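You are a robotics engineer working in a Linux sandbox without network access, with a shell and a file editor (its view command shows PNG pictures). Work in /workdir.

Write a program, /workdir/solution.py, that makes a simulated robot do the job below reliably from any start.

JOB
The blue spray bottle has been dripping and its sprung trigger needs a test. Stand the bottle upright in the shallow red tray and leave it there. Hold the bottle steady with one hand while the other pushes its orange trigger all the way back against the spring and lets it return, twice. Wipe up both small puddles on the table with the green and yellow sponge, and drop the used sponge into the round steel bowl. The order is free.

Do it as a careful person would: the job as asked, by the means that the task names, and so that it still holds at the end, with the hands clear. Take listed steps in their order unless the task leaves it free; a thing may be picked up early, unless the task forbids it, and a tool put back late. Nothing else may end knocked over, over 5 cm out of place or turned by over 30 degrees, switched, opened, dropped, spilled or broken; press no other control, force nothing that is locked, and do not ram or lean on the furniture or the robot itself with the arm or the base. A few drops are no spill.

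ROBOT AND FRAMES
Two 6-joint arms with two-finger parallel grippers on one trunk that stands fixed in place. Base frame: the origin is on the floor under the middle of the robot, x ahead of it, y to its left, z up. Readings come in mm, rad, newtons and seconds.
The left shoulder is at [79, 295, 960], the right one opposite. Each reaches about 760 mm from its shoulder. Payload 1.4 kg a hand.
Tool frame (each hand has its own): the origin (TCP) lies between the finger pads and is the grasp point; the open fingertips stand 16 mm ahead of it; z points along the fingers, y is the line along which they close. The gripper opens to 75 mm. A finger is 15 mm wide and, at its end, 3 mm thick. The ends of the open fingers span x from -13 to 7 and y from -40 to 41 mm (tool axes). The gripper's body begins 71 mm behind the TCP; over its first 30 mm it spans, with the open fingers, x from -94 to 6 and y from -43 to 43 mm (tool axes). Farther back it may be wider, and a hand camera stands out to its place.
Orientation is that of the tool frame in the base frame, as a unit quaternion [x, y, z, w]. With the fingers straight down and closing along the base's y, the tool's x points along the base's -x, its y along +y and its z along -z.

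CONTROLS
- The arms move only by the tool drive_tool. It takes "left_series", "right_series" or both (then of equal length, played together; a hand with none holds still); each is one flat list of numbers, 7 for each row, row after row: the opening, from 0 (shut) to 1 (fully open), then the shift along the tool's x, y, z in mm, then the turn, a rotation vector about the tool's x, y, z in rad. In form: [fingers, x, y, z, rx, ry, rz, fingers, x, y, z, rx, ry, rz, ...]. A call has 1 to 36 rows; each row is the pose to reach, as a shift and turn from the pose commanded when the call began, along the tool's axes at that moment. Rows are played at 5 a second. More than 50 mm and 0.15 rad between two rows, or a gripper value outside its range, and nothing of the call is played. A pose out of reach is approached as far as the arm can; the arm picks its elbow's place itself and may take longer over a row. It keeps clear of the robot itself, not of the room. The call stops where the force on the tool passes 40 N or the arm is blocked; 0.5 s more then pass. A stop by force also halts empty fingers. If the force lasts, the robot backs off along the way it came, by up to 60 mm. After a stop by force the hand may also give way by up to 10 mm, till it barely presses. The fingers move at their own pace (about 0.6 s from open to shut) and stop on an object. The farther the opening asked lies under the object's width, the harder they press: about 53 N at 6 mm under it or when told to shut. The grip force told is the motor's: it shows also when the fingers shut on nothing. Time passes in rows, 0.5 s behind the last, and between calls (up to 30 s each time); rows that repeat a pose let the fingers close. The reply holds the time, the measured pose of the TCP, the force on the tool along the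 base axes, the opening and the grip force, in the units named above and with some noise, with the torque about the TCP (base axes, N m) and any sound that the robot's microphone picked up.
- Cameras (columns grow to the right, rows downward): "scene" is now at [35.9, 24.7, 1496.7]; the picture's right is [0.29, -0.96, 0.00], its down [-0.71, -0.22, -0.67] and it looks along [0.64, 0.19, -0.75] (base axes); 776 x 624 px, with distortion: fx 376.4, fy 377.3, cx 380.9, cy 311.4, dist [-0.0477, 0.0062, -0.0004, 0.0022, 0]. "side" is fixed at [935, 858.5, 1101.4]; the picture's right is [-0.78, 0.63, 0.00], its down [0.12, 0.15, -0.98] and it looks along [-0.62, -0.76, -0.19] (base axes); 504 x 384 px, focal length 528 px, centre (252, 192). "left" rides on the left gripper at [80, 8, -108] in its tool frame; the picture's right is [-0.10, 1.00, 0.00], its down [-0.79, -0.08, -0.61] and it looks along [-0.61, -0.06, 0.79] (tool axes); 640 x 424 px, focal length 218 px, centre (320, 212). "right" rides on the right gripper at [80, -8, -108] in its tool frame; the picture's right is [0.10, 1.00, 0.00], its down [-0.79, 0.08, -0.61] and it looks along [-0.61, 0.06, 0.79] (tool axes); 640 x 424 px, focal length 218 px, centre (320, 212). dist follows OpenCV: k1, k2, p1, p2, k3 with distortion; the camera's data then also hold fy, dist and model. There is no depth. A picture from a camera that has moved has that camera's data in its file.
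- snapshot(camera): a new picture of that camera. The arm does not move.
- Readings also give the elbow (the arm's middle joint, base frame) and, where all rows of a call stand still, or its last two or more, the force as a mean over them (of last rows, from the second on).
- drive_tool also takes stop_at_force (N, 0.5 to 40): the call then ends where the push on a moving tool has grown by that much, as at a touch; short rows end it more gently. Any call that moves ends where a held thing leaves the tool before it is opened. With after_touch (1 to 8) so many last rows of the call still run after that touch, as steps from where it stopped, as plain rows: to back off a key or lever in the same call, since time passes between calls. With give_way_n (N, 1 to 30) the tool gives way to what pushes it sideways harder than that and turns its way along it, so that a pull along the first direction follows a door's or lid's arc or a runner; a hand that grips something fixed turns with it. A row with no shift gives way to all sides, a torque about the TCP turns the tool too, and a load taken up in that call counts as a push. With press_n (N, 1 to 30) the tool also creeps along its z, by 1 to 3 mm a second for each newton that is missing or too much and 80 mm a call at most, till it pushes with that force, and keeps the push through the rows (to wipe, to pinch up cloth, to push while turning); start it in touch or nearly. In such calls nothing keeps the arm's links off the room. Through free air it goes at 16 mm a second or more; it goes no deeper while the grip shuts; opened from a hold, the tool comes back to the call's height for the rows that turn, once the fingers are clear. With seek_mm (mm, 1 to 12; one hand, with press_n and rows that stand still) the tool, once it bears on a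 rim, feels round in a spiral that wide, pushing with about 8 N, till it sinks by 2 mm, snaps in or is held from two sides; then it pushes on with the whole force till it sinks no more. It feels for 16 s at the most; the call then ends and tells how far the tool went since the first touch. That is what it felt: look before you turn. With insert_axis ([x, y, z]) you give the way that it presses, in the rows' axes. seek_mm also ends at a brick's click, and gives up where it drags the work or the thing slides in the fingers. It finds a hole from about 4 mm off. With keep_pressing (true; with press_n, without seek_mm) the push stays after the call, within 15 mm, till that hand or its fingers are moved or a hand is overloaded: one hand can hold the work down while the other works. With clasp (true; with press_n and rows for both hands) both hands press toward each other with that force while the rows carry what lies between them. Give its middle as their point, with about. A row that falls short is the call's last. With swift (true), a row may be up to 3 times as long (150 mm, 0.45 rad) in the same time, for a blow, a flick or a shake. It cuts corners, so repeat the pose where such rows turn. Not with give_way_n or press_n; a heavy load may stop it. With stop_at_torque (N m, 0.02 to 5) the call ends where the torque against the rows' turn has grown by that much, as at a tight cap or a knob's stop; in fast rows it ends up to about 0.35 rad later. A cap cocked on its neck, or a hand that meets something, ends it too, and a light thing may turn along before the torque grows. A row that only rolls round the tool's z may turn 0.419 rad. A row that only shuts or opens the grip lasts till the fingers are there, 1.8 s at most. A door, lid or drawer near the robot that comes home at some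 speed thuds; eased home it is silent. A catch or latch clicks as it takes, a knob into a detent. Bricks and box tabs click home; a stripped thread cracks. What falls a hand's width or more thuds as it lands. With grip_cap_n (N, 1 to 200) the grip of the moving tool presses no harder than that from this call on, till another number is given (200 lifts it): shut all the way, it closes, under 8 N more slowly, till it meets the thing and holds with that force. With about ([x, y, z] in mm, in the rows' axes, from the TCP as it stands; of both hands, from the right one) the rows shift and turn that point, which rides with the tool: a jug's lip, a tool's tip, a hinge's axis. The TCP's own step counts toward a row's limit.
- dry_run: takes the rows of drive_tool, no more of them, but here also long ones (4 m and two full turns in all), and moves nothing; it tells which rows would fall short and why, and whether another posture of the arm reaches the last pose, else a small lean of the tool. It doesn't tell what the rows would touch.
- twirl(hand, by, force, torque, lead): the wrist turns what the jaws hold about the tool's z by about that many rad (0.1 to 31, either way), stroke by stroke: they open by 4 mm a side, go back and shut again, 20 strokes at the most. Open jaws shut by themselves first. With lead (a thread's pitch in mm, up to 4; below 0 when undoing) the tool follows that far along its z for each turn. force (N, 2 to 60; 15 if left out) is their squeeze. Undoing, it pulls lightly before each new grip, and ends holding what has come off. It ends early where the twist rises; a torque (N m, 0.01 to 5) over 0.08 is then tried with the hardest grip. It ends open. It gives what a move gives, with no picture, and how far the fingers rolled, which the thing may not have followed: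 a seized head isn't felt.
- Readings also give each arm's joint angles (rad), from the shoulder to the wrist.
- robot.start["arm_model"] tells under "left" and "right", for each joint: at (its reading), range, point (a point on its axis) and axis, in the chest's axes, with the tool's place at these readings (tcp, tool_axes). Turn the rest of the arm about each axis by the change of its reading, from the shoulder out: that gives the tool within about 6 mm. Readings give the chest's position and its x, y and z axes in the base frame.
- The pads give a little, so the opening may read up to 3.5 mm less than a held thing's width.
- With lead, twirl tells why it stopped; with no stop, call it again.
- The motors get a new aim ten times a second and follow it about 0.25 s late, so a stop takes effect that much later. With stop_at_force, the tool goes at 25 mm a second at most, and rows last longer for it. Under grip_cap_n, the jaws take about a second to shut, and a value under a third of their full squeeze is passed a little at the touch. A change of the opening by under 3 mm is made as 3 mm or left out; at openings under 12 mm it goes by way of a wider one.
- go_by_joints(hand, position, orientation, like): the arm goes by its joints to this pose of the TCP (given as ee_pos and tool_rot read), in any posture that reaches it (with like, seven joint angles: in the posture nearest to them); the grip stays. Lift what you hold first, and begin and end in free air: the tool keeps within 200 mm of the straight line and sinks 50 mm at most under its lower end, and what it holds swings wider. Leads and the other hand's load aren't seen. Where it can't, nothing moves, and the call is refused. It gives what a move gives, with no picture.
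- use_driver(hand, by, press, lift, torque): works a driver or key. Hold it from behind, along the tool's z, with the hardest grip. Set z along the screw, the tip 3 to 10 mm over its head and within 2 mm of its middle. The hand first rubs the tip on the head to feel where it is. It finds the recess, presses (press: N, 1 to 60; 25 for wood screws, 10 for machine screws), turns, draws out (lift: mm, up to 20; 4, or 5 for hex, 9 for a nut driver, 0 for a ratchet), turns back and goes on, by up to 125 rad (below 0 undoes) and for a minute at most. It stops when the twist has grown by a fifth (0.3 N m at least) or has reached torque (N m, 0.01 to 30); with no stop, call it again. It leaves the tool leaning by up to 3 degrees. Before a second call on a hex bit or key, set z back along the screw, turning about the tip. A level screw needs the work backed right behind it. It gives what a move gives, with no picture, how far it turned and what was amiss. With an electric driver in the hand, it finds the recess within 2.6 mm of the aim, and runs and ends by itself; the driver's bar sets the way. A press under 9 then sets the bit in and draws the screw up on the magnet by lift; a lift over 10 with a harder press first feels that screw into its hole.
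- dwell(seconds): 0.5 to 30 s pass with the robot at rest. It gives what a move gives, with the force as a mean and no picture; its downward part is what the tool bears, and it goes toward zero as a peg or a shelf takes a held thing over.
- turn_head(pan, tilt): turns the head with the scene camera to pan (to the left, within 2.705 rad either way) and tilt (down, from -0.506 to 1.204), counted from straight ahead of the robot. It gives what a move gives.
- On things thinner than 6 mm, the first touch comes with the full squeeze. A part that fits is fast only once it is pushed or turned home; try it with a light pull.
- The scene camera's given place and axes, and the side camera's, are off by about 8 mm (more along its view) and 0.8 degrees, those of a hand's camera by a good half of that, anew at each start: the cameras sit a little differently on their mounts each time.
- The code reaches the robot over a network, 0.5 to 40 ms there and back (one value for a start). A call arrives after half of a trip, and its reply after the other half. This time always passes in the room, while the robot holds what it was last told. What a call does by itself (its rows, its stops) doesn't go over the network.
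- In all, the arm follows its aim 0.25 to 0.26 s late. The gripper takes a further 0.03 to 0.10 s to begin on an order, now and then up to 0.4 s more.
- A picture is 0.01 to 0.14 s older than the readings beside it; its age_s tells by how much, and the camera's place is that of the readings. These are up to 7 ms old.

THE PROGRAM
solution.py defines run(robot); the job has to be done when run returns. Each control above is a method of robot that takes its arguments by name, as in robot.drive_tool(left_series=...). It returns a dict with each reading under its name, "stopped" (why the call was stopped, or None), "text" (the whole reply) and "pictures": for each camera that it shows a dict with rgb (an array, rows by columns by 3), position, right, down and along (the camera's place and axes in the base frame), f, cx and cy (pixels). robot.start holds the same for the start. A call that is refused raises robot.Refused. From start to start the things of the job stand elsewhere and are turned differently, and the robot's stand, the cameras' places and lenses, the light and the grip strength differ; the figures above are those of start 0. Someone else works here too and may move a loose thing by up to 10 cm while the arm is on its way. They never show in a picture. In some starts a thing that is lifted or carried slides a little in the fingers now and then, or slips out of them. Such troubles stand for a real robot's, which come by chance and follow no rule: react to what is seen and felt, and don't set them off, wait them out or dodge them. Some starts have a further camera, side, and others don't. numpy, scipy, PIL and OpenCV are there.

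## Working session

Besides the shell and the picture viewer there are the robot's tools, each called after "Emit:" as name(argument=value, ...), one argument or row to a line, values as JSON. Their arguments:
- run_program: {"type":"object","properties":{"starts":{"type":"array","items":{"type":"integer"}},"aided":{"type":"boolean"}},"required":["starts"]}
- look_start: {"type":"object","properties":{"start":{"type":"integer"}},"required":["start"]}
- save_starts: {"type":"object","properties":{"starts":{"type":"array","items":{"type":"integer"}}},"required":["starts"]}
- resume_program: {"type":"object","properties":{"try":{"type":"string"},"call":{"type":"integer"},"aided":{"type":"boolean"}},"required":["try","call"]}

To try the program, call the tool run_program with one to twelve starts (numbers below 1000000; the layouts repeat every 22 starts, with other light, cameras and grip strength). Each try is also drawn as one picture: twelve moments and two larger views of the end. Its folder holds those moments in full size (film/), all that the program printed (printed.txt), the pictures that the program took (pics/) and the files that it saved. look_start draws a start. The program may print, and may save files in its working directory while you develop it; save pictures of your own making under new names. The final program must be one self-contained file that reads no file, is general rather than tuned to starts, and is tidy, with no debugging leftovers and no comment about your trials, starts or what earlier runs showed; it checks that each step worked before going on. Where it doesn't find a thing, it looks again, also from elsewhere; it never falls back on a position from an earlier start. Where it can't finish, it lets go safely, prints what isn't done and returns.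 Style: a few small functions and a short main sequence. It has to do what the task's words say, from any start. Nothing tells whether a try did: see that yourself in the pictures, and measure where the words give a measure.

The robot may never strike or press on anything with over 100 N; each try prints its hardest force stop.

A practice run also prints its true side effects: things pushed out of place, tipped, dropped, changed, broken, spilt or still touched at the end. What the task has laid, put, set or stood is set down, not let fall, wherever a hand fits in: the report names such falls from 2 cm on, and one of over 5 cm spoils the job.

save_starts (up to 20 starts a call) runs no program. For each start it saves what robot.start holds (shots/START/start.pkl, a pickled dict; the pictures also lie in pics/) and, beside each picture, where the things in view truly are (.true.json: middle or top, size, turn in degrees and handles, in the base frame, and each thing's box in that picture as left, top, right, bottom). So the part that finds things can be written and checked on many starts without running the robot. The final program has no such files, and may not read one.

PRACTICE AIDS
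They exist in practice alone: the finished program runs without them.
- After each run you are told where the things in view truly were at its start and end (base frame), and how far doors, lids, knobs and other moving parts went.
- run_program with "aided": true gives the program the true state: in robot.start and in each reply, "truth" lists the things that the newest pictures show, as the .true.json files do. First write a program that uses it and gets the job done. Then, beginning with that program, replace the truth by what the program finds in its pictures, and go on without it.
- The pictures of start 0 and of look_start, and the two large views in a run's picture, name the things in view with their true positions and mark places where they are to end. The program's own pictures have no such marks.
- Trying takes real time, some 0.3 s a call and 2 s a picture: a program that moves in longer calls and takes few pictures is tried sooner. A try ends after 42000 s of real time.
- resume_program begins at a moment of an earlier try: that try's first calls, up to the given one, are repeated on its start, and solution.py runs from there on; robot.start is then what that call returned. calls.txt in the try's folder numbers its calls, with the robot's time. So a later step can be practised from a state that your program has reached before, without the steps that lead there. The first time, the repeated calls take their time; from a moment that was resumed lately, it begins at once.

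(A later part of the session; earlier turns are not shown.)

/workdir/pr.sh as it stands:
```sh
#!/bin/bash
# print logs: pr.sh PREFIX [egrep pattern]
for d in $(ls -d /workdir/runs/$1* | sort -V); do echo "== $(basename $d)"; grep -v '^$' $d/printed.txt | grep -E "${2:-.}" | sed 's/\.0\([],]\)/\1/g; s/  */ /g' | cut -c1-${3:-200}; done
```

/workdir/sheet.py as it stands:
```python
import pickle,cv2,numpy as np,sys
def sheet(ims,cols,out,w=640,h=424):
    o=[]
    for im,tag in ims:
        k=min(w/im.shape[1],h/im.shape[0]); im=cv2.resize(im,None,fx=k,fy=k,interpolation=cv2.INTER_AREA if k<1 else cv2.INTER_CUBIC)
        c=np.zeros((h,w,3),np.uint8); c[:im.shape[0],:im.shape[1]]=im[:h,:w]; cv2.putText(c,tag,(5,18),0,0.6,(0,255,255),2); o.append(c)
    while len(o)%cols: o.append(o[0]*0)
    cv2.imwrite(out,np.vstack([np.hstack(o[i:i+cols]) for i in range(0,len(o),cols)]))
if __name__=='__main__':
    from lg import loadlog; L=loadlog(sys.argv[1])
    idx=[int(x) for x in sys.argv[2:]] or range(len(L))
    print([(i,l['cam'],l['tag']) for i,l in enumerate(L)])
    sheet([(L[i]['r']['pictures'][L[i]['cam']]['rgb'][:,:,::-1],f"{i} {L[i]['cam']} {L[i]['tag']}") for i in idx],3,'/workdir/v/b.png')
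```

```bash
cd /workdir && ls runs | tail -30 | tr '\n' ' '; cat > pp.sh <<'E'
#!/bin/bash
# short log: pp.sh PREFIX pattern maxlines
for d in $(ls -d /workdir/runs/$1* | sort -V); do echo "== $(basename $d)"; grep -v '^$' $d/printed.txt | grep -E "${2:-plan|STOP|trouble|MOVED|thud|Error|not done|False}" | sed 's/\.0\([],]\)/\1/g; s/  */ /g; s/| B.*tg/tg/; s/| B.*//; s/\. / /g; s/\.\]/]/g' | uniq | head -${3:-10} | cut -c1-130; done
E
chmod +x pp.sh; ./pp.sh 016
```

```text
010_start1 011_start0 012_start0 012_start1 012_start2 012_start3 013_start10 013_start11 013_start12 013_start13 013_start14 013_start15 013_start4 013_start5 013_start6 013_start7 013_start8 013_start9 016_start10 016_start11 016_start13 016_start15 016_start16 016_start17 016_start18 016_start19 016_start20 016_start21 016_start4 016_start5 == 016_start4
c49 p10 t73 plan right hold 7 twist 0 to [422.2 -53.9 934 ] -117 tray first 0.17 173 
trouble: the hand did not get to its place
c137 p16 t161 plan right hold 7 twist 0 to [422.2 -53.9 934 ] -117 tray first 0.14 173 
trouble: the hand did not get to its place
c232 p22 t252 plan right hold 7 twist 0 to [422.2 -53.9 934 ] -117 tray first 0.13 191 
trouble: the hand did not get to its place
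c318 p28 t337 plan right hold 7 twist 0 to [422.2 -53.9 934 ] -117 tray first 0.11 155 
trouble: the hand did not get to its place
c410 p34 t426 plan right hold 7 twist 0 to [422.2 -53.9 934 ] -117 tray first 0.12 173 
trouble: the hand did not get to its place
== 016_start5
 MOVED c40 t61 sponge [503 361 792] [503 360 780] tilt None yaw None hand at 20
c45 p10 t66 plan right hold 8 twist 1 to [432 94 930] 180 spot None 1.74 245 
c73 p13 t100 plan left hold 8 twist 0 to [434.5 -89.3 934 ] 141 tray first 0.16 137 
== 016_start10
c44 p10 t64 plan right hold 7 twist 1 to [ 425.6 -105.7 934 ] -149 tray first 0.35 245 
== 016_start11
 MOVED c40 t63 sponge [463 377 793] [463 376 781] tilt None yaw None hand at 22
c45 p10 t67 plan right hold 8 twist 0 to [392.1 -84.2 934 ] -95 tray then 0.28 245 
== 016_start13
 MOVED c41 t63 sponge [426 378 789] [429 377 780] tilt None yaw None hand at 21
c46 p10 t68 plan right hold 4 twist 0 to [430 114 930] 100 spot None 1.01 317 
 MOVED c66 t93 red scrap tray [ 497 -189 771] [ 525 -154 771] tilt 0 yaw -76.0 hand at 341
 MOVED c75 t102 spray bottle [418 117 879] [397 77 874] tilt 7 yaw 102.0 hand at 153
 MOVED c76 t102 spray bottle [397 77 874] [391 92 875] tilt 8 yaw 102.0 hand at 154
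 MOVED c77 t104 spray bottle [391 92 875] [416 99 875] tilt 7 yaw 101.0 hand at 179
 MOVED c78 t108 spray bottle [416 99 875] [407 88 873] tilt 1 yaw 102.0 hand at 416
c79 p13 t108 plan left hold 4 twist 0 to [ 522.3 -138.8 934 ] -76 tray first 0.16 173 
trouble: the hand did not get to its place
c192 p19 t207 plan left hold 4 twist 0 to [ 522.3 -138.8 934 ] -76 tray first 0.16 173 
== 016_start15
c46 p10 t68 plan right hold 7 twist 0 to [ 420.3 -107.4 934 ] -133 tray first 0.05 209 
== 016_start16
 MOVED c40 t65 sponge [466 429 790] [469 429 780] tilt None yaw None hand at 23
c45 p10 t69 plan right hold 7 twist 0 to [406.1 -36.4 934 ] -105 tray first 0.0 173 
trouble: the bottle's head was missed
c62 p13 t87 plan right hold 7 twist 0 to [406.1 -36.4 934 ] -105 tray first 0.0 155 
== 016_start17
 MOVED c42 t62 sponge [464 430 791] [465 433 780] tilt None yaw None hand at 24
c47 p10 t67 plan right hold 7 twist 0 to [ 463.5 -101.1 934 ] -140 tray then 0.39 263 
 MOVED c61 t81 spray bottle [ 533 -362 873] [ 525 -363 873] tilt 2 yaw 28.0 hand at 99
 MOVED c64 t86 red scrap tray [463 -90 771] [455 -62 771] tilt 0 yaw -150.0 hand at 229
== 016_start18
 MOVED c40 t63 sponge [440 374 791] [439 374 781] tilt None yaw None hand at 20
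c45 p10 t68 plan right hold 2 twist 4 to [404 10 930] 0 spot first 1.94 317 
 MOVED c113 t149 spray bottle [415 -11 874] [417 -19 872] tilt 0 yaw 178.0 hand at 103
c117 p19 t155 plan left hold 4 twist 0 to [ 453.1 -197.5 934 ] -71 tray None 0.0 245 
 MOVED c156 t192 spray bottle [ 467 -208 898] [ 470 -207 878] tilt 1 yaw 110.0 hand at 162
== 016_start19
 STOP 85 stopped in row 15 (left hand): the arm was blocked; the commanded pose is now the measured one
 SOUND 85 ['heard: thud']
trouble: stopped in row 15 (left hand): the arm was blocked; the commanded pose is now the measured one
trouble: the bowl was not found
c173 p51 t165 plan right hold 8 twist 2 to [ 564.4 -188.4 934 ] -150 tray then 0.52 101
trouble: the bowl was not found
not done: wiping the puddles and putting the sponge in the bowl
== 016_start20
 MOVED c38 t59 sponge [422 366 789] [423 367 780] tilt None yaw None hand at 22
c43 p10 t63 plan right hold 7 twist 0 to [ 479.4 -121.1 934 ] -161 tray then 0.06 335 
== 016_start21
c43 p10 t65 plan right hold 8 twist 1 to [ 497.6 -100.6 934 ] -165 tray then 0.64 209 
 MOVED c114 t143 spray bottle [ 511 -116 878] [ 519 -117 877] tilt 1 yaw 17.0 hand at 108
```

```bash
cd /workdir && ./pr.sh 016_start19 'wet|bowl|left \[|reach|STOP' 140 | head -24; ./pr.sh 016_start4 'reach' 140 | sed -n 5,11p;  ./pr.sh 016_start13 'reach|lifted|down' 170 | sed -n 5,16p; ./pr.sh 016_start18 'down|foot' 190; ./pr.sh 016_start16 'reach' 140 | sed -n 5,8p;  ./pr.sh 016_start17 'lifted|foot' 140
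```

```text
== 016_start19
c7 p4 t6 wet [array([568.1, -51.8, 760. ]), array([672.1, 81.8, 760. ])] bowl [544. 338. 760.]
c9 p5 t10 reach left [-19.4 6.8 1.8] [-0.1 4. -0.4] 0.7 | B [464, -419, 872] 60.0 tilt 0 z 760.0
c14 p6 t14 reach left [ 2.4 -1.1 -2.3] [ 0.4 -0.2 0.1] 0.56 | B [464, -419, 872] 60.0 tilt 0 z 760.0
c24 p6 t23 reached [ 1.3 -0.7 3.1] | B [464, -419, 872] 60.0 tilt 0 z 760.0
c54 p7 t63 bowl [544. 338. 760.] None (np.float64(0.44750564174803026), np.float64(0.35051962809431153))
c58 p8 t67 left [array([558.4, -54.8, 760. ]), array([671.7, 81.6, 760. ])]
 STOP 85 stopped in row 15 (left hand): the arm was blocked; the commanded pose is now the measured one
trouble: the bowl was not found
trouble: the bowl was not found
trouble: the bowl was not found
trouble: the bowl was not found
trouble: the bowl was not found
trouble: the bowl was not found
trouble: the bowl was not found
c175 p52 t169 reach right [-6.9 15.7 2. ] [ 1.6 0.6 -1. ] 0.76
c178 p53 t172 reach right [-0.7 0.8 -0.6] [ 0.7 -0.8 -0.4] 0.81
c187 p53 t179 reached [-0.2 0.1 0.1]
c210 p56 t203 reach left [ 2.4 0.5 -13.1] [-0.1 -0.5 -3.1] 0.61
c214 p57 t206 reach left [0.6 5.8 0.8] [-0.1 -0.5 1.4] 0.74
c219 p58 t211 reach left [-1.8 -1.2 -0.3] [-0.6 0. 0.7] 0.68
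c222 p58 t214 reached [ 0.1 0.5 -0.1]
c228 p59 t221 reach left [ 4.1 -0.2 -12.5] [-0.7 -1.6 -4.2] 0.63
c231 p60 t224 reach left [-0.2 4. 0.7] [ 0.1 -0.3 1.3] 0.74
c51 p11 t79 reach right [ 1.3 11.8 -2.7] [2. 2.6 1.7] 0.75 | B [364, -263, 872] 76.0 tilt 0 z 760.0
c53 p12 t81 reach right [ 0.8 -1.7 -1.7] [-1.2 0.6 0.1] 0.75 | B [364, -263, 872] 76.0 tilt 0 z 760.0
c59 p12 t86 reached [-0.6 0.9 -1.6] | B [364, -263, 872] 76.0 tilt 0 z 760.0
c63 p13 t97 reach left [ 4.9 -2. 7.2] [-7.6 4.6 0.5] 0.46 | B [364, -263, 872] 76.0 tilt 0 z 760.0
c69 p14 t101 reach left [-0.6 0.8 -0. ] [-0.5 -0.2 0.6] 0.46 | B [364, -263, 872] 76.0 tilt 0 z 760.0
c95 p15 t121 reach left [-0.1 0.6 -0.2] [-0.2 -0. -0. ] 0.46 | B [364, -263, 872] 76.0 tilt 0 z 760.0
c126 p15 t144 reached [ 89.3 -77.4 6.6] | B [364, -263, 872] 76.0 tilt 0 z 760.0
c48 p11 t73 reach right [-9.4 12.4 18.6] [ 4.7 1.1 -4.9] 0.65 | B [452, -385, 872] -31.0 tilt 0 z 760.0
c51 p12 t75 reach right [0.4 2.9 4.6] [ 0.9 0.2 -1. ] 0.63 | B [452, -385, 872] -31.0 tilt 0 z 760.0
c60 p12 t83 reached [ 0.7 1.6 -0.1] | B [456, -390, 873] -24.0 tilt 2 z 759.0
c65 p12 t87 lifted | B [457, -377, 910] -60.0 tilt 12 z 789.0
c74 p12 t100 down [39.5 33.6 24.7 17.4 12. 11.1 10.7] [-1.7 1.7 10.7] | B [418, 117, 879] 101.0 tilt 15 z 756.0 T [525, -154]
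c81 p14 t112 reach left [ 2.9 -23.2 0.8] [-3.7 -1.8 0.4] 0.62 | B [406, 89, 872] 102.0 tilt 0 z 760.0
c83 p15 t115 reach left [-0.5 5.9 2.4] [-1.3 -1.2 -0.7] 0.6 | B [406, 89, 872] 102.0 tilt 0 z 760.0
c89 p15 t120 reached [-1.7 0.4 0.5] | B [406, 89, 872] 102.0 tilt 0 z 760.0
c92 p16 t125 reach right [-11.4 -1.8 14.4] [1.9 0.2 0.7] 0.4 | B [406, 89, 872] 102.0 tilt 0 z 760.0
c98 p17 t130 reach right [-1.3 -1.4 -0.6] [-0.2 -0.1 -0.2] 0.4 | B [406, 89, 872] 102.0 tilt 0 z 760.0
c138 p18 t159 reach right [2.3 1.3 0.5] [ 0.3 -0.1 0.1] 0.41 | B [406, 89, 872] 102.0 tilt 0 z 760.0
c181 p18 t192 reached [151.3 89. 30.2] | B [405, 89, 872] 102.0 tilt 0 z 760.0
== 016_start18
c112 p18 t148 down [41.7 38.2 27.4 12.2 3.9 3. 2.5] [-0.7 -0.6 2.5] | B [415, -11, 874] 178.0 tilt 4 z 759.0 T [460, -197]
c144 p22 t182 foot [-8.5 4. ] [ 3. 0.9 -33.6] [-1.3 -1.5 -0.3] | B [460, -207, 906] 109.0 tilt 1 z 792.0
c148 p23 t185 foot [-7. 0.8] [ 3.5 2.2 -34. ] [-0.8 -0.9 0.2] | B [461, -209, 906] 108.0 tilt 1 z 793.0
c151 p24 t187 foot [ 3.5 -2.4] [ -1.2 0.2 -38.3] [0.6 0.6 1.4] | B [467, -209, 912] 108.0 tilt 2 z 797.0
c155 p24 t191 down [38.3 30. 26.8 25.7 24.3] [ 0. -1.3 24.3] | B [467, -208, 898] 110.0 tilt 2 z 784.0 T [460, -197]
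c47 p11 t73 reach right [ 13. -4.9 -10.6] [ 0.4 2. -1.7] 0.61 | B [473, -350, 872] 24.0 tilt 0 z 760.0
c51 p12 t76 reach right [0.7 1.2 0.2] [-0.5 0.5 -0. ] 0.63 | B [473, -350, 872] 24.0 tilt 0 z 760.0
c56 p12 t81 reached [ 0.9 -0.8 1. ] | B [473, -350, 872] 24.0 tilt 0 z 760.0
c64 p14 t91 reach right [13. -5.6 -9.8] [ 0.5 1.8 -1.4] 0.61 | B [473, -350, 872] 24.0 tilt 0 z 760.0
== 016_start17
c63 p12 t82 lifted | B [529, -365, 900] 28.0 tilt 1 z 787.0
c66 p13 t87 foot [ -7. -21.5] [ 13.8 19.7 -40.4] [ -0.9 1.2 -12. ] | B [453, -96, 902] 44.0 tilt 2 z 788.0
c68 p14 t88 foot [ 1.5 -2.2] [ -2.2 4.6 -39.5] [-0.8 -0.3 -1. ] | B [464, -73, 902] 32.0 tilt 1 z 789.0
```

View /workdir/runs/016_start19/film.png

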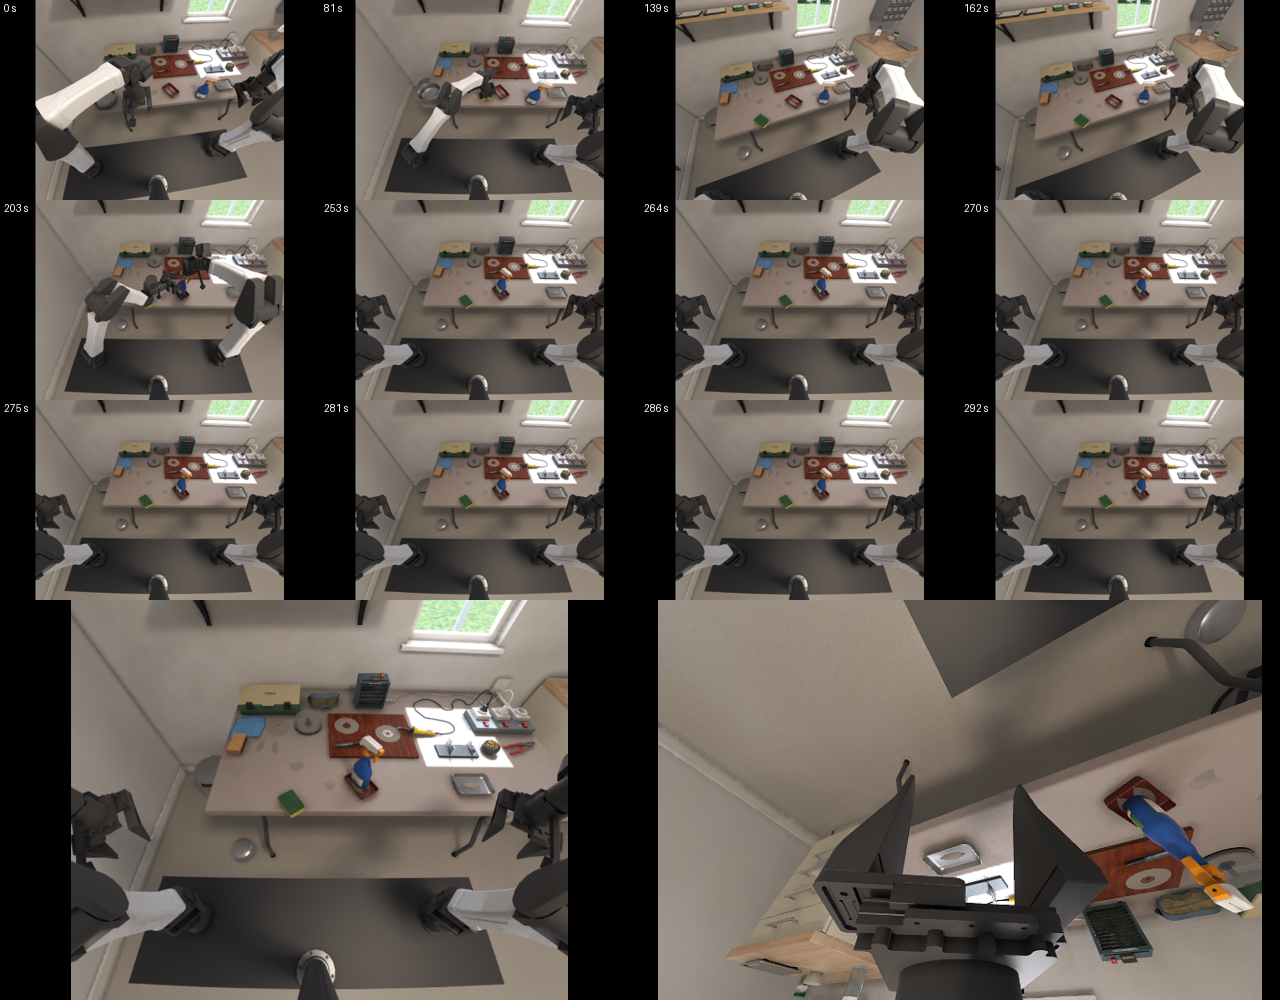

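```bash
cd /workdir && cat src/a_motion.py src/b_vision.py > solution.py && cat >> solution.py <<'E'

def run(robot):
    np.set_printoptions(precision=2,suppress=True)
    r=dict(robot.start); r['arm_model']={'left':{'point':[np.array([79.,295,0])]},'right':{'point':[np.array([79.,-295,0])]}} if 'arm_model' not in r else r['arm_model']
    r=robot.drive_tool(left_series=[1,0,0,10,0,0,0,1,0,0,20,0,0,0])
    print(r['text']); print(list(r.keys()))
    print(robot.dry_run(left_series=[1,0,0,10,0,0,0,1,0,0,60,0,0,0]))
E
```

```text
(no output)
```

Emit:
resume_program(
  try="016_start4",
  call=63,
)

```text
start 4: the program ran to its end; ended at 98 s after 2 calls; force stops 0; side effects: spray is still touched; picture: runs/017_start4/film.png
truly, at the start (base frame, mm): spray bottle middle [364.0, -263.0, 872.0], turned 76.0 degrees; red scrap tray middle [423.0, -53.0, 771.0], turned 62.0 degrees; glass cleaner bottle trigger middle [357.0, -293.0, 940.0], turned to -0.0 degrees (shut 0.0, open 20.0); sponge middle [400.0, 237.0, 776.0]; rinse bowl middle [438.0, 485.0, 791.0], turned 173.0 degrees; spoilt leaf middle [406.0, -45.0, 765.0], turned -105.0 degrees; spoilt leaf middle [438.0, -61.0, 765.0], turned 70.0 degrees; rough flasher leaf middle [665.0, 334.0, 761.0], turned -70.0 degrees
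truly, at the end (base frame, mm): spray bottle middle [364.0, -263.0, 872.0], turned 76.0 degrees; red scrap tray middle [423.0, -53.0, 771.0], turned 62.0 degrees; glass cleaner bottle trigger middle [356.0, -293.0, 940.0], turned to -0.0 degrees (shut 0.0, open 20.0); sponge middle [442.0, 481.0, 781.0]; rinse bowl middle [438.0, 485.0, 791.0], turned 173.0 degrees; spoilt leaf middle [406.0, -45.0, 765.0], turned -105.0 degrees; spoilt leaf middle [438.0, -61.0, 765.0], turned 70.0 degrees; steel dish middle [450.0, -500.0, 771.0], turned -90.0 degrees; pierced flasher leaf middle [451.0, -500.0, 765.0], turned -88.0 degrees; marker cap middle [675.0, -46.0, 780.0], turned -169.0 degrees; iron stand middle [645.0, -505.0, 787.0], turned -90.0 degrees; marked disc middle [750.0, -200.0, 773.0], turned -90.0 degrees; marker pen middle [666.0, 6.0, 779.0], turned -169.0 degrees; soldering iron middle [762.0, -347.0, 782.0], turned -90.0 degrees
truly, parts that move: glass cleaner bottle trigger turns from 0 (shut) to 20 (open) degrees: -0 at the start, -0 to -0 on the way, -0 at the end
time_s: 97.7
left_ee_pos: [265.5, -196.5, 908.2]
left_tool_rot: [0.376, 0.695, 0.116, 0.602]
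left_ft_force: [0.0, 7.2, 1.5]
left_wrist_torque: [0.07, 0.01, -0.01]
left_gripper_width: 75.0
left_gripper_force: 0.1
left_joint angles: [1.463, 0.756, 0.0, 1.595, -0.213, 2.662, -0.173]
left_elbow: [82.1, 100.2, 1152.1]
left hand out of reach, approached as far as the arm can: row 1 (row 1: the arm would meet the robot's body; short by 7.0 mm and 0.0 rad)
right_ee_pos: [367.1, -251.7, 963.8]
right_tool_rot: [-0.597, 0.76, 0.179, 0.186]
right_ft_force: [-0.7, -0.5, 0.9]
right_wrist_torque: [0.05, 0.05, 0.06]
right_gripper_width: 23.8
right_gripper_force: 59.0
right_joint angles: [0.01, 0.103, 0.0, 1.784, 1.168, 1.054, -1.299]
right_elbow: [107.0, -298.9, 1223.0]
left joints allow a turn about the tool's z of: [0.524, 0.0]
chest position: [-0.2, -0.0, 960.0]
chest axes: [[1.0, 0.0, 0.0], [0.0, 1.0, 0.0], [0.0, 0.0, 1.0]]
head pan, tilt: [-0.002, 1.0]
['stopped', 'text', 'time_s', 'left_ee_pos', 'left_tool_rot', 'left_ft_force', 'left_wrist_torque', 'left_gripper_width', 'left_gripper_force', 'left_joint angles', 'left_elbow', 'left hand out of reach, approached as far as the arm can', 'right_ee_pos', 'right_tool_rot', 'right_ft_force', 'right_wrist_torque', 'right_gripper_width', 'right_gripper_force', 'right_joint angles', 'right_elbow', "left joints allow a turn about the tool's z of", 'chest position', 'chest axes', 'head pan, tilt', 'pictures']
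{'stopped': None, 'text': "left hand would fall short: row 1, 2 (row 1: the arm would meet the robot's body; short by 10.0 mm and 0.0 rad; another posture of the arm reaches the last pose)", 'left hand would fall short': "row 1, 2 (row 1: the arm would meet the robot's body; short by 10.0 mm and 0.0 rad; another posture of the arm reaches the last pose)", 'pictures': {}}
```

```bash
cd /workdir && ./pr.sh 017 . 700; python3 sheet.py runs/016_start4 12 >/dev/null; python3 - <<'E'
import cv2,glob
f=sorted(glob.glob('/workdir/runs/017*/film.png'))[-1]; a=cv2.imread(f)[600:,:640]; b=cv2.imread('/workdir/v/b.png')[:400,:640]
cv2.imwrite('/workdir/v/b.png',cv2.hconcat([a,b]))
E
```

```text
== 017_start4
time_s: 97.7
left_ee_pos: [265.5, -196.5, 908.2]
left_tool_rot: [0.376, 0.695, 0.116, 0.602]
left_ft_force: [0, 7.2, 1.5]
left_wrist_torque: [0.07, 0.01, -0.01]
left_gripper_width: 75.0
left_gripper_force: 0.1
left_joint angles: [1.463, 0.756, 0, 1.595, -0.213, 2.662, -0.173]
left_elbow: [82.1, 100.2, 1152.1]
left hand out of reach, approached as far as the arm can: row 1 (row 1: the arm would meet the robot's body; short by 7.0 mm and 0.0 rad)
right_ee_pos: [367.1, -251.7, 963.8]
right_tool_rot: [-0.597, 0.76, 0.179, 0.186]
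right_ft_force: [-0.7, -0.5, 0.9]
right_wrist_torque: [0.05, 0.05, 0.06]
right_gripper_width: 23.8
right_gripper_force: 59.0
right_joint angles: [0.01, 0.103, 0, 1.784, 1.168, 1.054, -1.299]
right_elbow: [107, -298.9, 1223]
left joints allow a turn about the tool's z of: [0.524, 0]
chest position: [-0.2, -0, 960]
chest axes: [[1, 0, 0], [0, 1, 0], [0, 0, 1]]
head pan, tilt: [-0.002, 1]
['stopped', 'text', 'time_s', 'left_ee_pos', 'left_tool_rot', 'left_ft_force', 'left_wrist_torque', 'left_gripper_width', 'left_gripper_force', 'left_joint angles', 'left_elbow', 'left hand out of reach, approached as far as the arm can', 'right_ee_pos', 'right_tool_rot', 'right_ft_force', 'right_wrist_torque', 'right_gripper_width', 'right_gripper_force', 'right_joint angles', 'right_elbow', "left joints allow a turn about the tool's z of", 'chest position', 'chest axes', 'head pan, tilt', 'pictures']
{'stopped': None, 'text': "left hand would fall short: row 1, 2 (row 1: the arm would meet the robot's body; short by 10.0 mm and 0.0 rad; another posture of the arm reaches the last pose)", 'left hand would fall short': "row 1, 2 (row 1: the arm would meet the robot's body; short by 10.0 mm and 0.0 rad; another posture of the arm reaches the last pose)", 'pictures': {}}
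```

View /workdir/v/b.png

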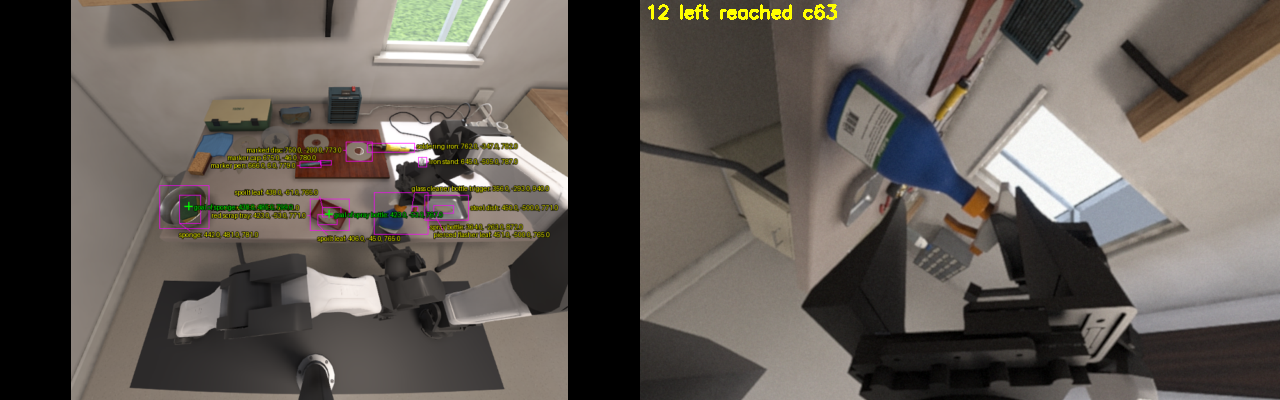

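```bash
cd /workdir && cat mk.sh && cat src/a_motion.py
```

```text
cd /workdir; (cat src/a_motion.py src/b_vision.py src/c_job.py; echo; echo "SKIP_WIPE = SKIP_BOTTLE = PEEK = False"; for a in "$@"; do echo "$a = True"; done; cat dev.py) > solution.py; python3 -c "import solution"
"""Wipe up two puddles, test a spray bottle's trigger and stand the bottle in the red tray.

Lengths are in mm, angles in rad. A pose is a pair (position, rotation matrix) in the base frame.
"""
import itertools
from math import acos, asin, atan2, cos, hypot, pi, sin

import cv2
import numpy as np
from scipy.spatial.transform import Rotation

TABLE = 760.0
X, Y, UP = np.eye(3)


class Trouble(Exception):
    """A step did not work out."""


# ---------------------------------------------------------------- geometry

def rot(vector):
    return cv2.Rodrigues(np.asarray(vector, float))[0]


def rotvec(matrix):
    return Rotation.from_matrix(matrix).as_rotvec()


def flat(heading):
    return np.array([cos(heading), sin(heading), 0.0])


def wrap(angle, period=2 * pi):
    return (angle + period / 2) % period - period / 2


def tool(heading, lean, roll=0.0):
    """Fingers down, leant toward `heading`; without roll the hand camera is on the near side."""
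    return rot(UP * heading) @ rot(Y * (pi - lean)) @ rot(UP * roll)


def chained(first, second):
    """The second pose, given in the frame of the first, in the base frame."""
    return first[0] + first[1] @ second[0], first[1] @ second[1]


def inverse(pose):
    return -pose[1].T @ pose[0], pose[1].T



def raised(pose, height):
    return pose[0] + height * UP, pose[1]


# ---------------------------------------------------------------- arms

SHOULDER, UPPER_ARM, FOREARM, WRIST = 20.0, 264.0, 252.2, 74.0
FOREARM_KINK = 0.240
HAND = np.array([44.0, 0.0, 166.0])
LIMITS = np.array([[-2.5, -1.53, 0.35, -1.53, -1.53, -2.05], [2.5, 2.05, 2.75, 1.53, 1.53, 2.05]])
HAND_BALLS = np.array([[-3, 38, 6, 12], [-3, -38, 6, 12], [-20, 42, -30, 22], [-20, -42, -30, 22],
                       [-45, 0, -95, 55], [80, 0, -108, 32], [-44, 0, -166, 48]], float)


class Arm:
    """One arm: its kinematics, and moves that work against the give of its soft joints."""

    def __init__(self, robot, readings, hand):
        self.robot, self.readings, self.hand = robot, readings, hand
        self.base = np.add(readings["chest position"], readings["arm_model"][hand]["point"][0] * (X + Y))
        side = np.sign(self.base[1])
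        self.home = np.array([200.0, side * 420, 1015.0]), tool(side * 0.6, 0)
        self.opening, self.camera_offset, self.taken_at = 1.0, np.zeros(3), None

    def read(self, name):
        return np.array(self.readings[f"{self.hand}_{name}"])

    @property
    def pose(self):
        return self.read("ee_pos"), Rotation.from_quat(self.read("tool_rot")).as_matrix()

    def look(self):
        return View(self.robot.snapshot(camera=self.hand)["pictures"][self.hand], self.pose[1] @ self.camera_offset)

    def joints(self, pose):
        """Swivel, shoulder, elbow and three wrist angles that give the pose."""
        x, y, z = pose[0] - pose[1] @ HAND - self.base
        swivel = atan2(y, x)
        m = rot(UP * -swivel) @ pose[1]
        pitch = atan2(m[0, 2], m[2, 2]) % (2 * pi)
        out, z = hypot(x, y) - SHOULDER - WRIST * sin(pitch), z - WRIST * cos(pitch)
        bend = (out ** 2 + z ** 2 - UPPER_ARM ** 2 - FOREARM ** 2) / (2 * UPPER_ARM * FOREARM)
        bend = acos(max(-1.0, min(1.0, bend)))
        shoulder = atan2(out, z) - atan2(FOREARM * sin(bend), UPPER_ARM + FOREARM * cos(bend))
        elbow = bend + FOREARM_KINK
        return np.array([swivel, shoulder, elbow, pitch - shoulder - elbow,
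                         -asin(max(-1.0, min(1.0, m[1, 2]))), atan2(m[1, 0], m[1, 1])])

    def slack(self, *poses):
        """How far the joints stay from their limits in all these poses; below 0: out of reach."""
        angles = np.array([self.joints(pose) for pose in poses])
        return min((angles - LIMITS[0]).min(), (LIMITS[1] - angles).min())

    def chain(self, angles):
        """The elbow, the wrist and the tool's pose at these joint angles."""
        swivel, shoulder, elbow, wrist, bend, roll = angles
        out, pitch = flat(swivel), shoulder + elbow + wrist
        links = [(SHOULDER, pi / 2), (UPPER_ARM, shoulder), (FOREARM, shoulder + elbow - FOREARM_KINK), (WRIST, pitch)]
        points = self.base + np.cumsum([n * (sin(a) * out + cos(a) * UP) for n, a in links], axis=0)
        turn = rot(UP * swivel) @ rot(Y * pitch) @ rot(X * bend) @ rot(UP * roll)
        return points[1], points[2], (points[3] + turn @ HAND, turn)

    def balls(self, angles):
        """Centres and radii of balls that cover the hand and the forearm."""
        elbow, wrist, (place, turn) = self.chain(angles)
        centres = np.vstack([place + HAND_BALLS[:, :3] @ turn.T, np.linspace(wrist, elbow, 5)])
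        return centres, np.r_[HAND_BALLS[:, 3], [45] * 5]

    def outward(self, place):
        """The heading from the arm's base to the place."""
        return atan2(place[1] - self.base[1], place[0] - self.base[0])

    def play(self, poses, **options):
        """Go through the poses, counted from the first."""
        for first in range(0, len(poses) - 1, 36):
            place, turn = poses[first]
            rows = [np.r_[self.opening, turn.T @ (p - place), rotvec(turn.T @ r)] for p, r in poses[first + 1:first + 37]]
            self.readings.update(self.robot.drive_tool(**{f"{self.hand}_series": np.ravel(rows).tolist()}, **options))
            if self.readings["stopped"]:
                raise Trouble(self.readings["stopped"])

    def line(self, goal, step=30):
        place, turn = self.pose
        shift, spin = goal[0] - place, rotvec(goal[1] @ turn.T)
        count = int(max(np.linalg.norm(shift) / step, np.linalg.norm(spin) / 0.11)) + 1
        self.play([(place + shift * t, rot(spin * t) @ turn) for t in np.linspace(0, 1, count + 1)])

    def sweep(self, goal):
        """Carry something level to the goal, turning it about the upright the way the wrist allows."""
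        ends = self.pose, goal
        first, last = (self.outward(place) + wrap(atan2(-turn[0, 1], turn[1, 1]) - self.outward(place)) for place, turn in ends)
        rest = rotvec(rot(UP * (first - last)) @ goal[1] @ ends[0][1].T)
        count = int(max(np.linalg.norm(goal[0] - ends[0][0]) / 20, abs(last - first) / 0.1, np.linalg.norm(rest) / 0.03)) + 2
        self.play([(ends[0][0] + (goal[0] - ends[0][0]) * t, rot(UP * (last - first) * t) @ rot(rest * t) @ ends[0][1])
                   for t in np.linspace(0, 1, count + 1)])

    def settle(self, goal, within=2.0, tries=5):
        """Add what is still missing to the command until the readings are at the goal."""
        for _ in range(tries):
            place, turn = self.pose
            if np.linalg.norm(goal[0] - place) < within and np.linalg.norm(rotvec(goal[1] @ turn.T)) < within / 70:
                break
            self.line(goal, step=15)

    def creep(self, goal, step=9):
        """Go straight to the goal in short steps, so that the sticking joints can't pull the hand aside."""
        start = self.pose[0]
        for place in np.linspace(start, goal[0], int(np.linalg.norm(goal[0] - start) / step) + 2)[1:-1]:
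            self.settle((place, goal[1]), within=4, tries=2)
        self.settle(goal)

    def lift(self, height):
        """Raise the hand step by step to this height, so that the arm takes a load without swinging aside."""
        place, turn = self.pose
        for _ in range(20):
            if self.pose[0][2] < height - 4:
                self.line((np.r_[place[:2], min(height, self.pose[0][2] + 16)], turn))

    def set_down(self, goal):
        """Lower the hand over the goal until it sinks no more."""
        heights = [self.pose[0][2]]
        while len(heights) < 3 or (heights[-3] - heights[-1] > 3 or heights[-1] > goal[0][2] + 26) and len(heights) < 20:
            self.line((np.r_[goal[0][:2], heights[-1] - 8], goal[1]))
            heights.append(self.pose[0][2])
        note("down", np.array(heights) - goal[0][2], self.pose[0] - goal[0])

    def grip(self, opening, **options):
        self.opening = opening
        self.play([self.pose] * 2, **options)
        return float(self.read("gripper_width"))

    def release(self, away):
        """Open the fingers and draw them back by this shift."""
        place, turn = self.pose
        self.taken_at = None
        self.grip(1)
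        self.line((place + away * 0.3, turn), step=15)
        self.line((place + away, turn), step=20)

    def travel(self, goal, obstacles):
        """Swing to the goal by the joints, round the obstacles (centres and radii of balls)."""
        start, end = self.joints(self.pose), self.joints(goal)
        need = np.min([(38, 38)] + [clearance(self.balls(angles), obstacles) for angles in (start, end)], axis=0) - 3
        chance = np.random.default_rng(0)
        for spread in np.linspace(0, 0.9, 400):
            via = np.clip((start + end) / 2 + spread * chance.normal(size=6), LIMITS[0] + 0.05, LIMITS[1] - 0.05)
            path = np.vstack([np.linspace(start, via, 60), np.linspace(via, end, 60)])
            if all((clearance(self.balls(angles), obstacles) > need).all() for angles in path[::4]):
                return self.play(thinned([self.chain(angles)[2] for angles in path]))
        raise Trouble(f"no free way for the {self.hand} arm")


def thinned(poses):
    """As few of the poses as the limits on a row allow."""
    kept = [poses[0]]
    for pose, after in zip(poses[1:], poses[2:]):
        if np.linalg.norm(after[0] - kept[-1][0]) > 42 or np.linalg.norm(rotvec(after[1] @ kept[-1][1].T)) > 0.145:
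            kept.append(pose)
    return kept + [poses[-1]]


def gap(balls, others):
    """The least gap between two sets of balls."""
    return (np.linalg.norm(balls[0][:, None] - others[0], axis=2) - balls[1][:, None] - others[1]).min()


def clearance(balls, obstacles):
    """The least gaps to the obstacles and to the low things on the table."""
    return np.array([gap(balls, obstacles), (balls[0][:, 2] - balls[1]).min() - TABLE - 70])
```

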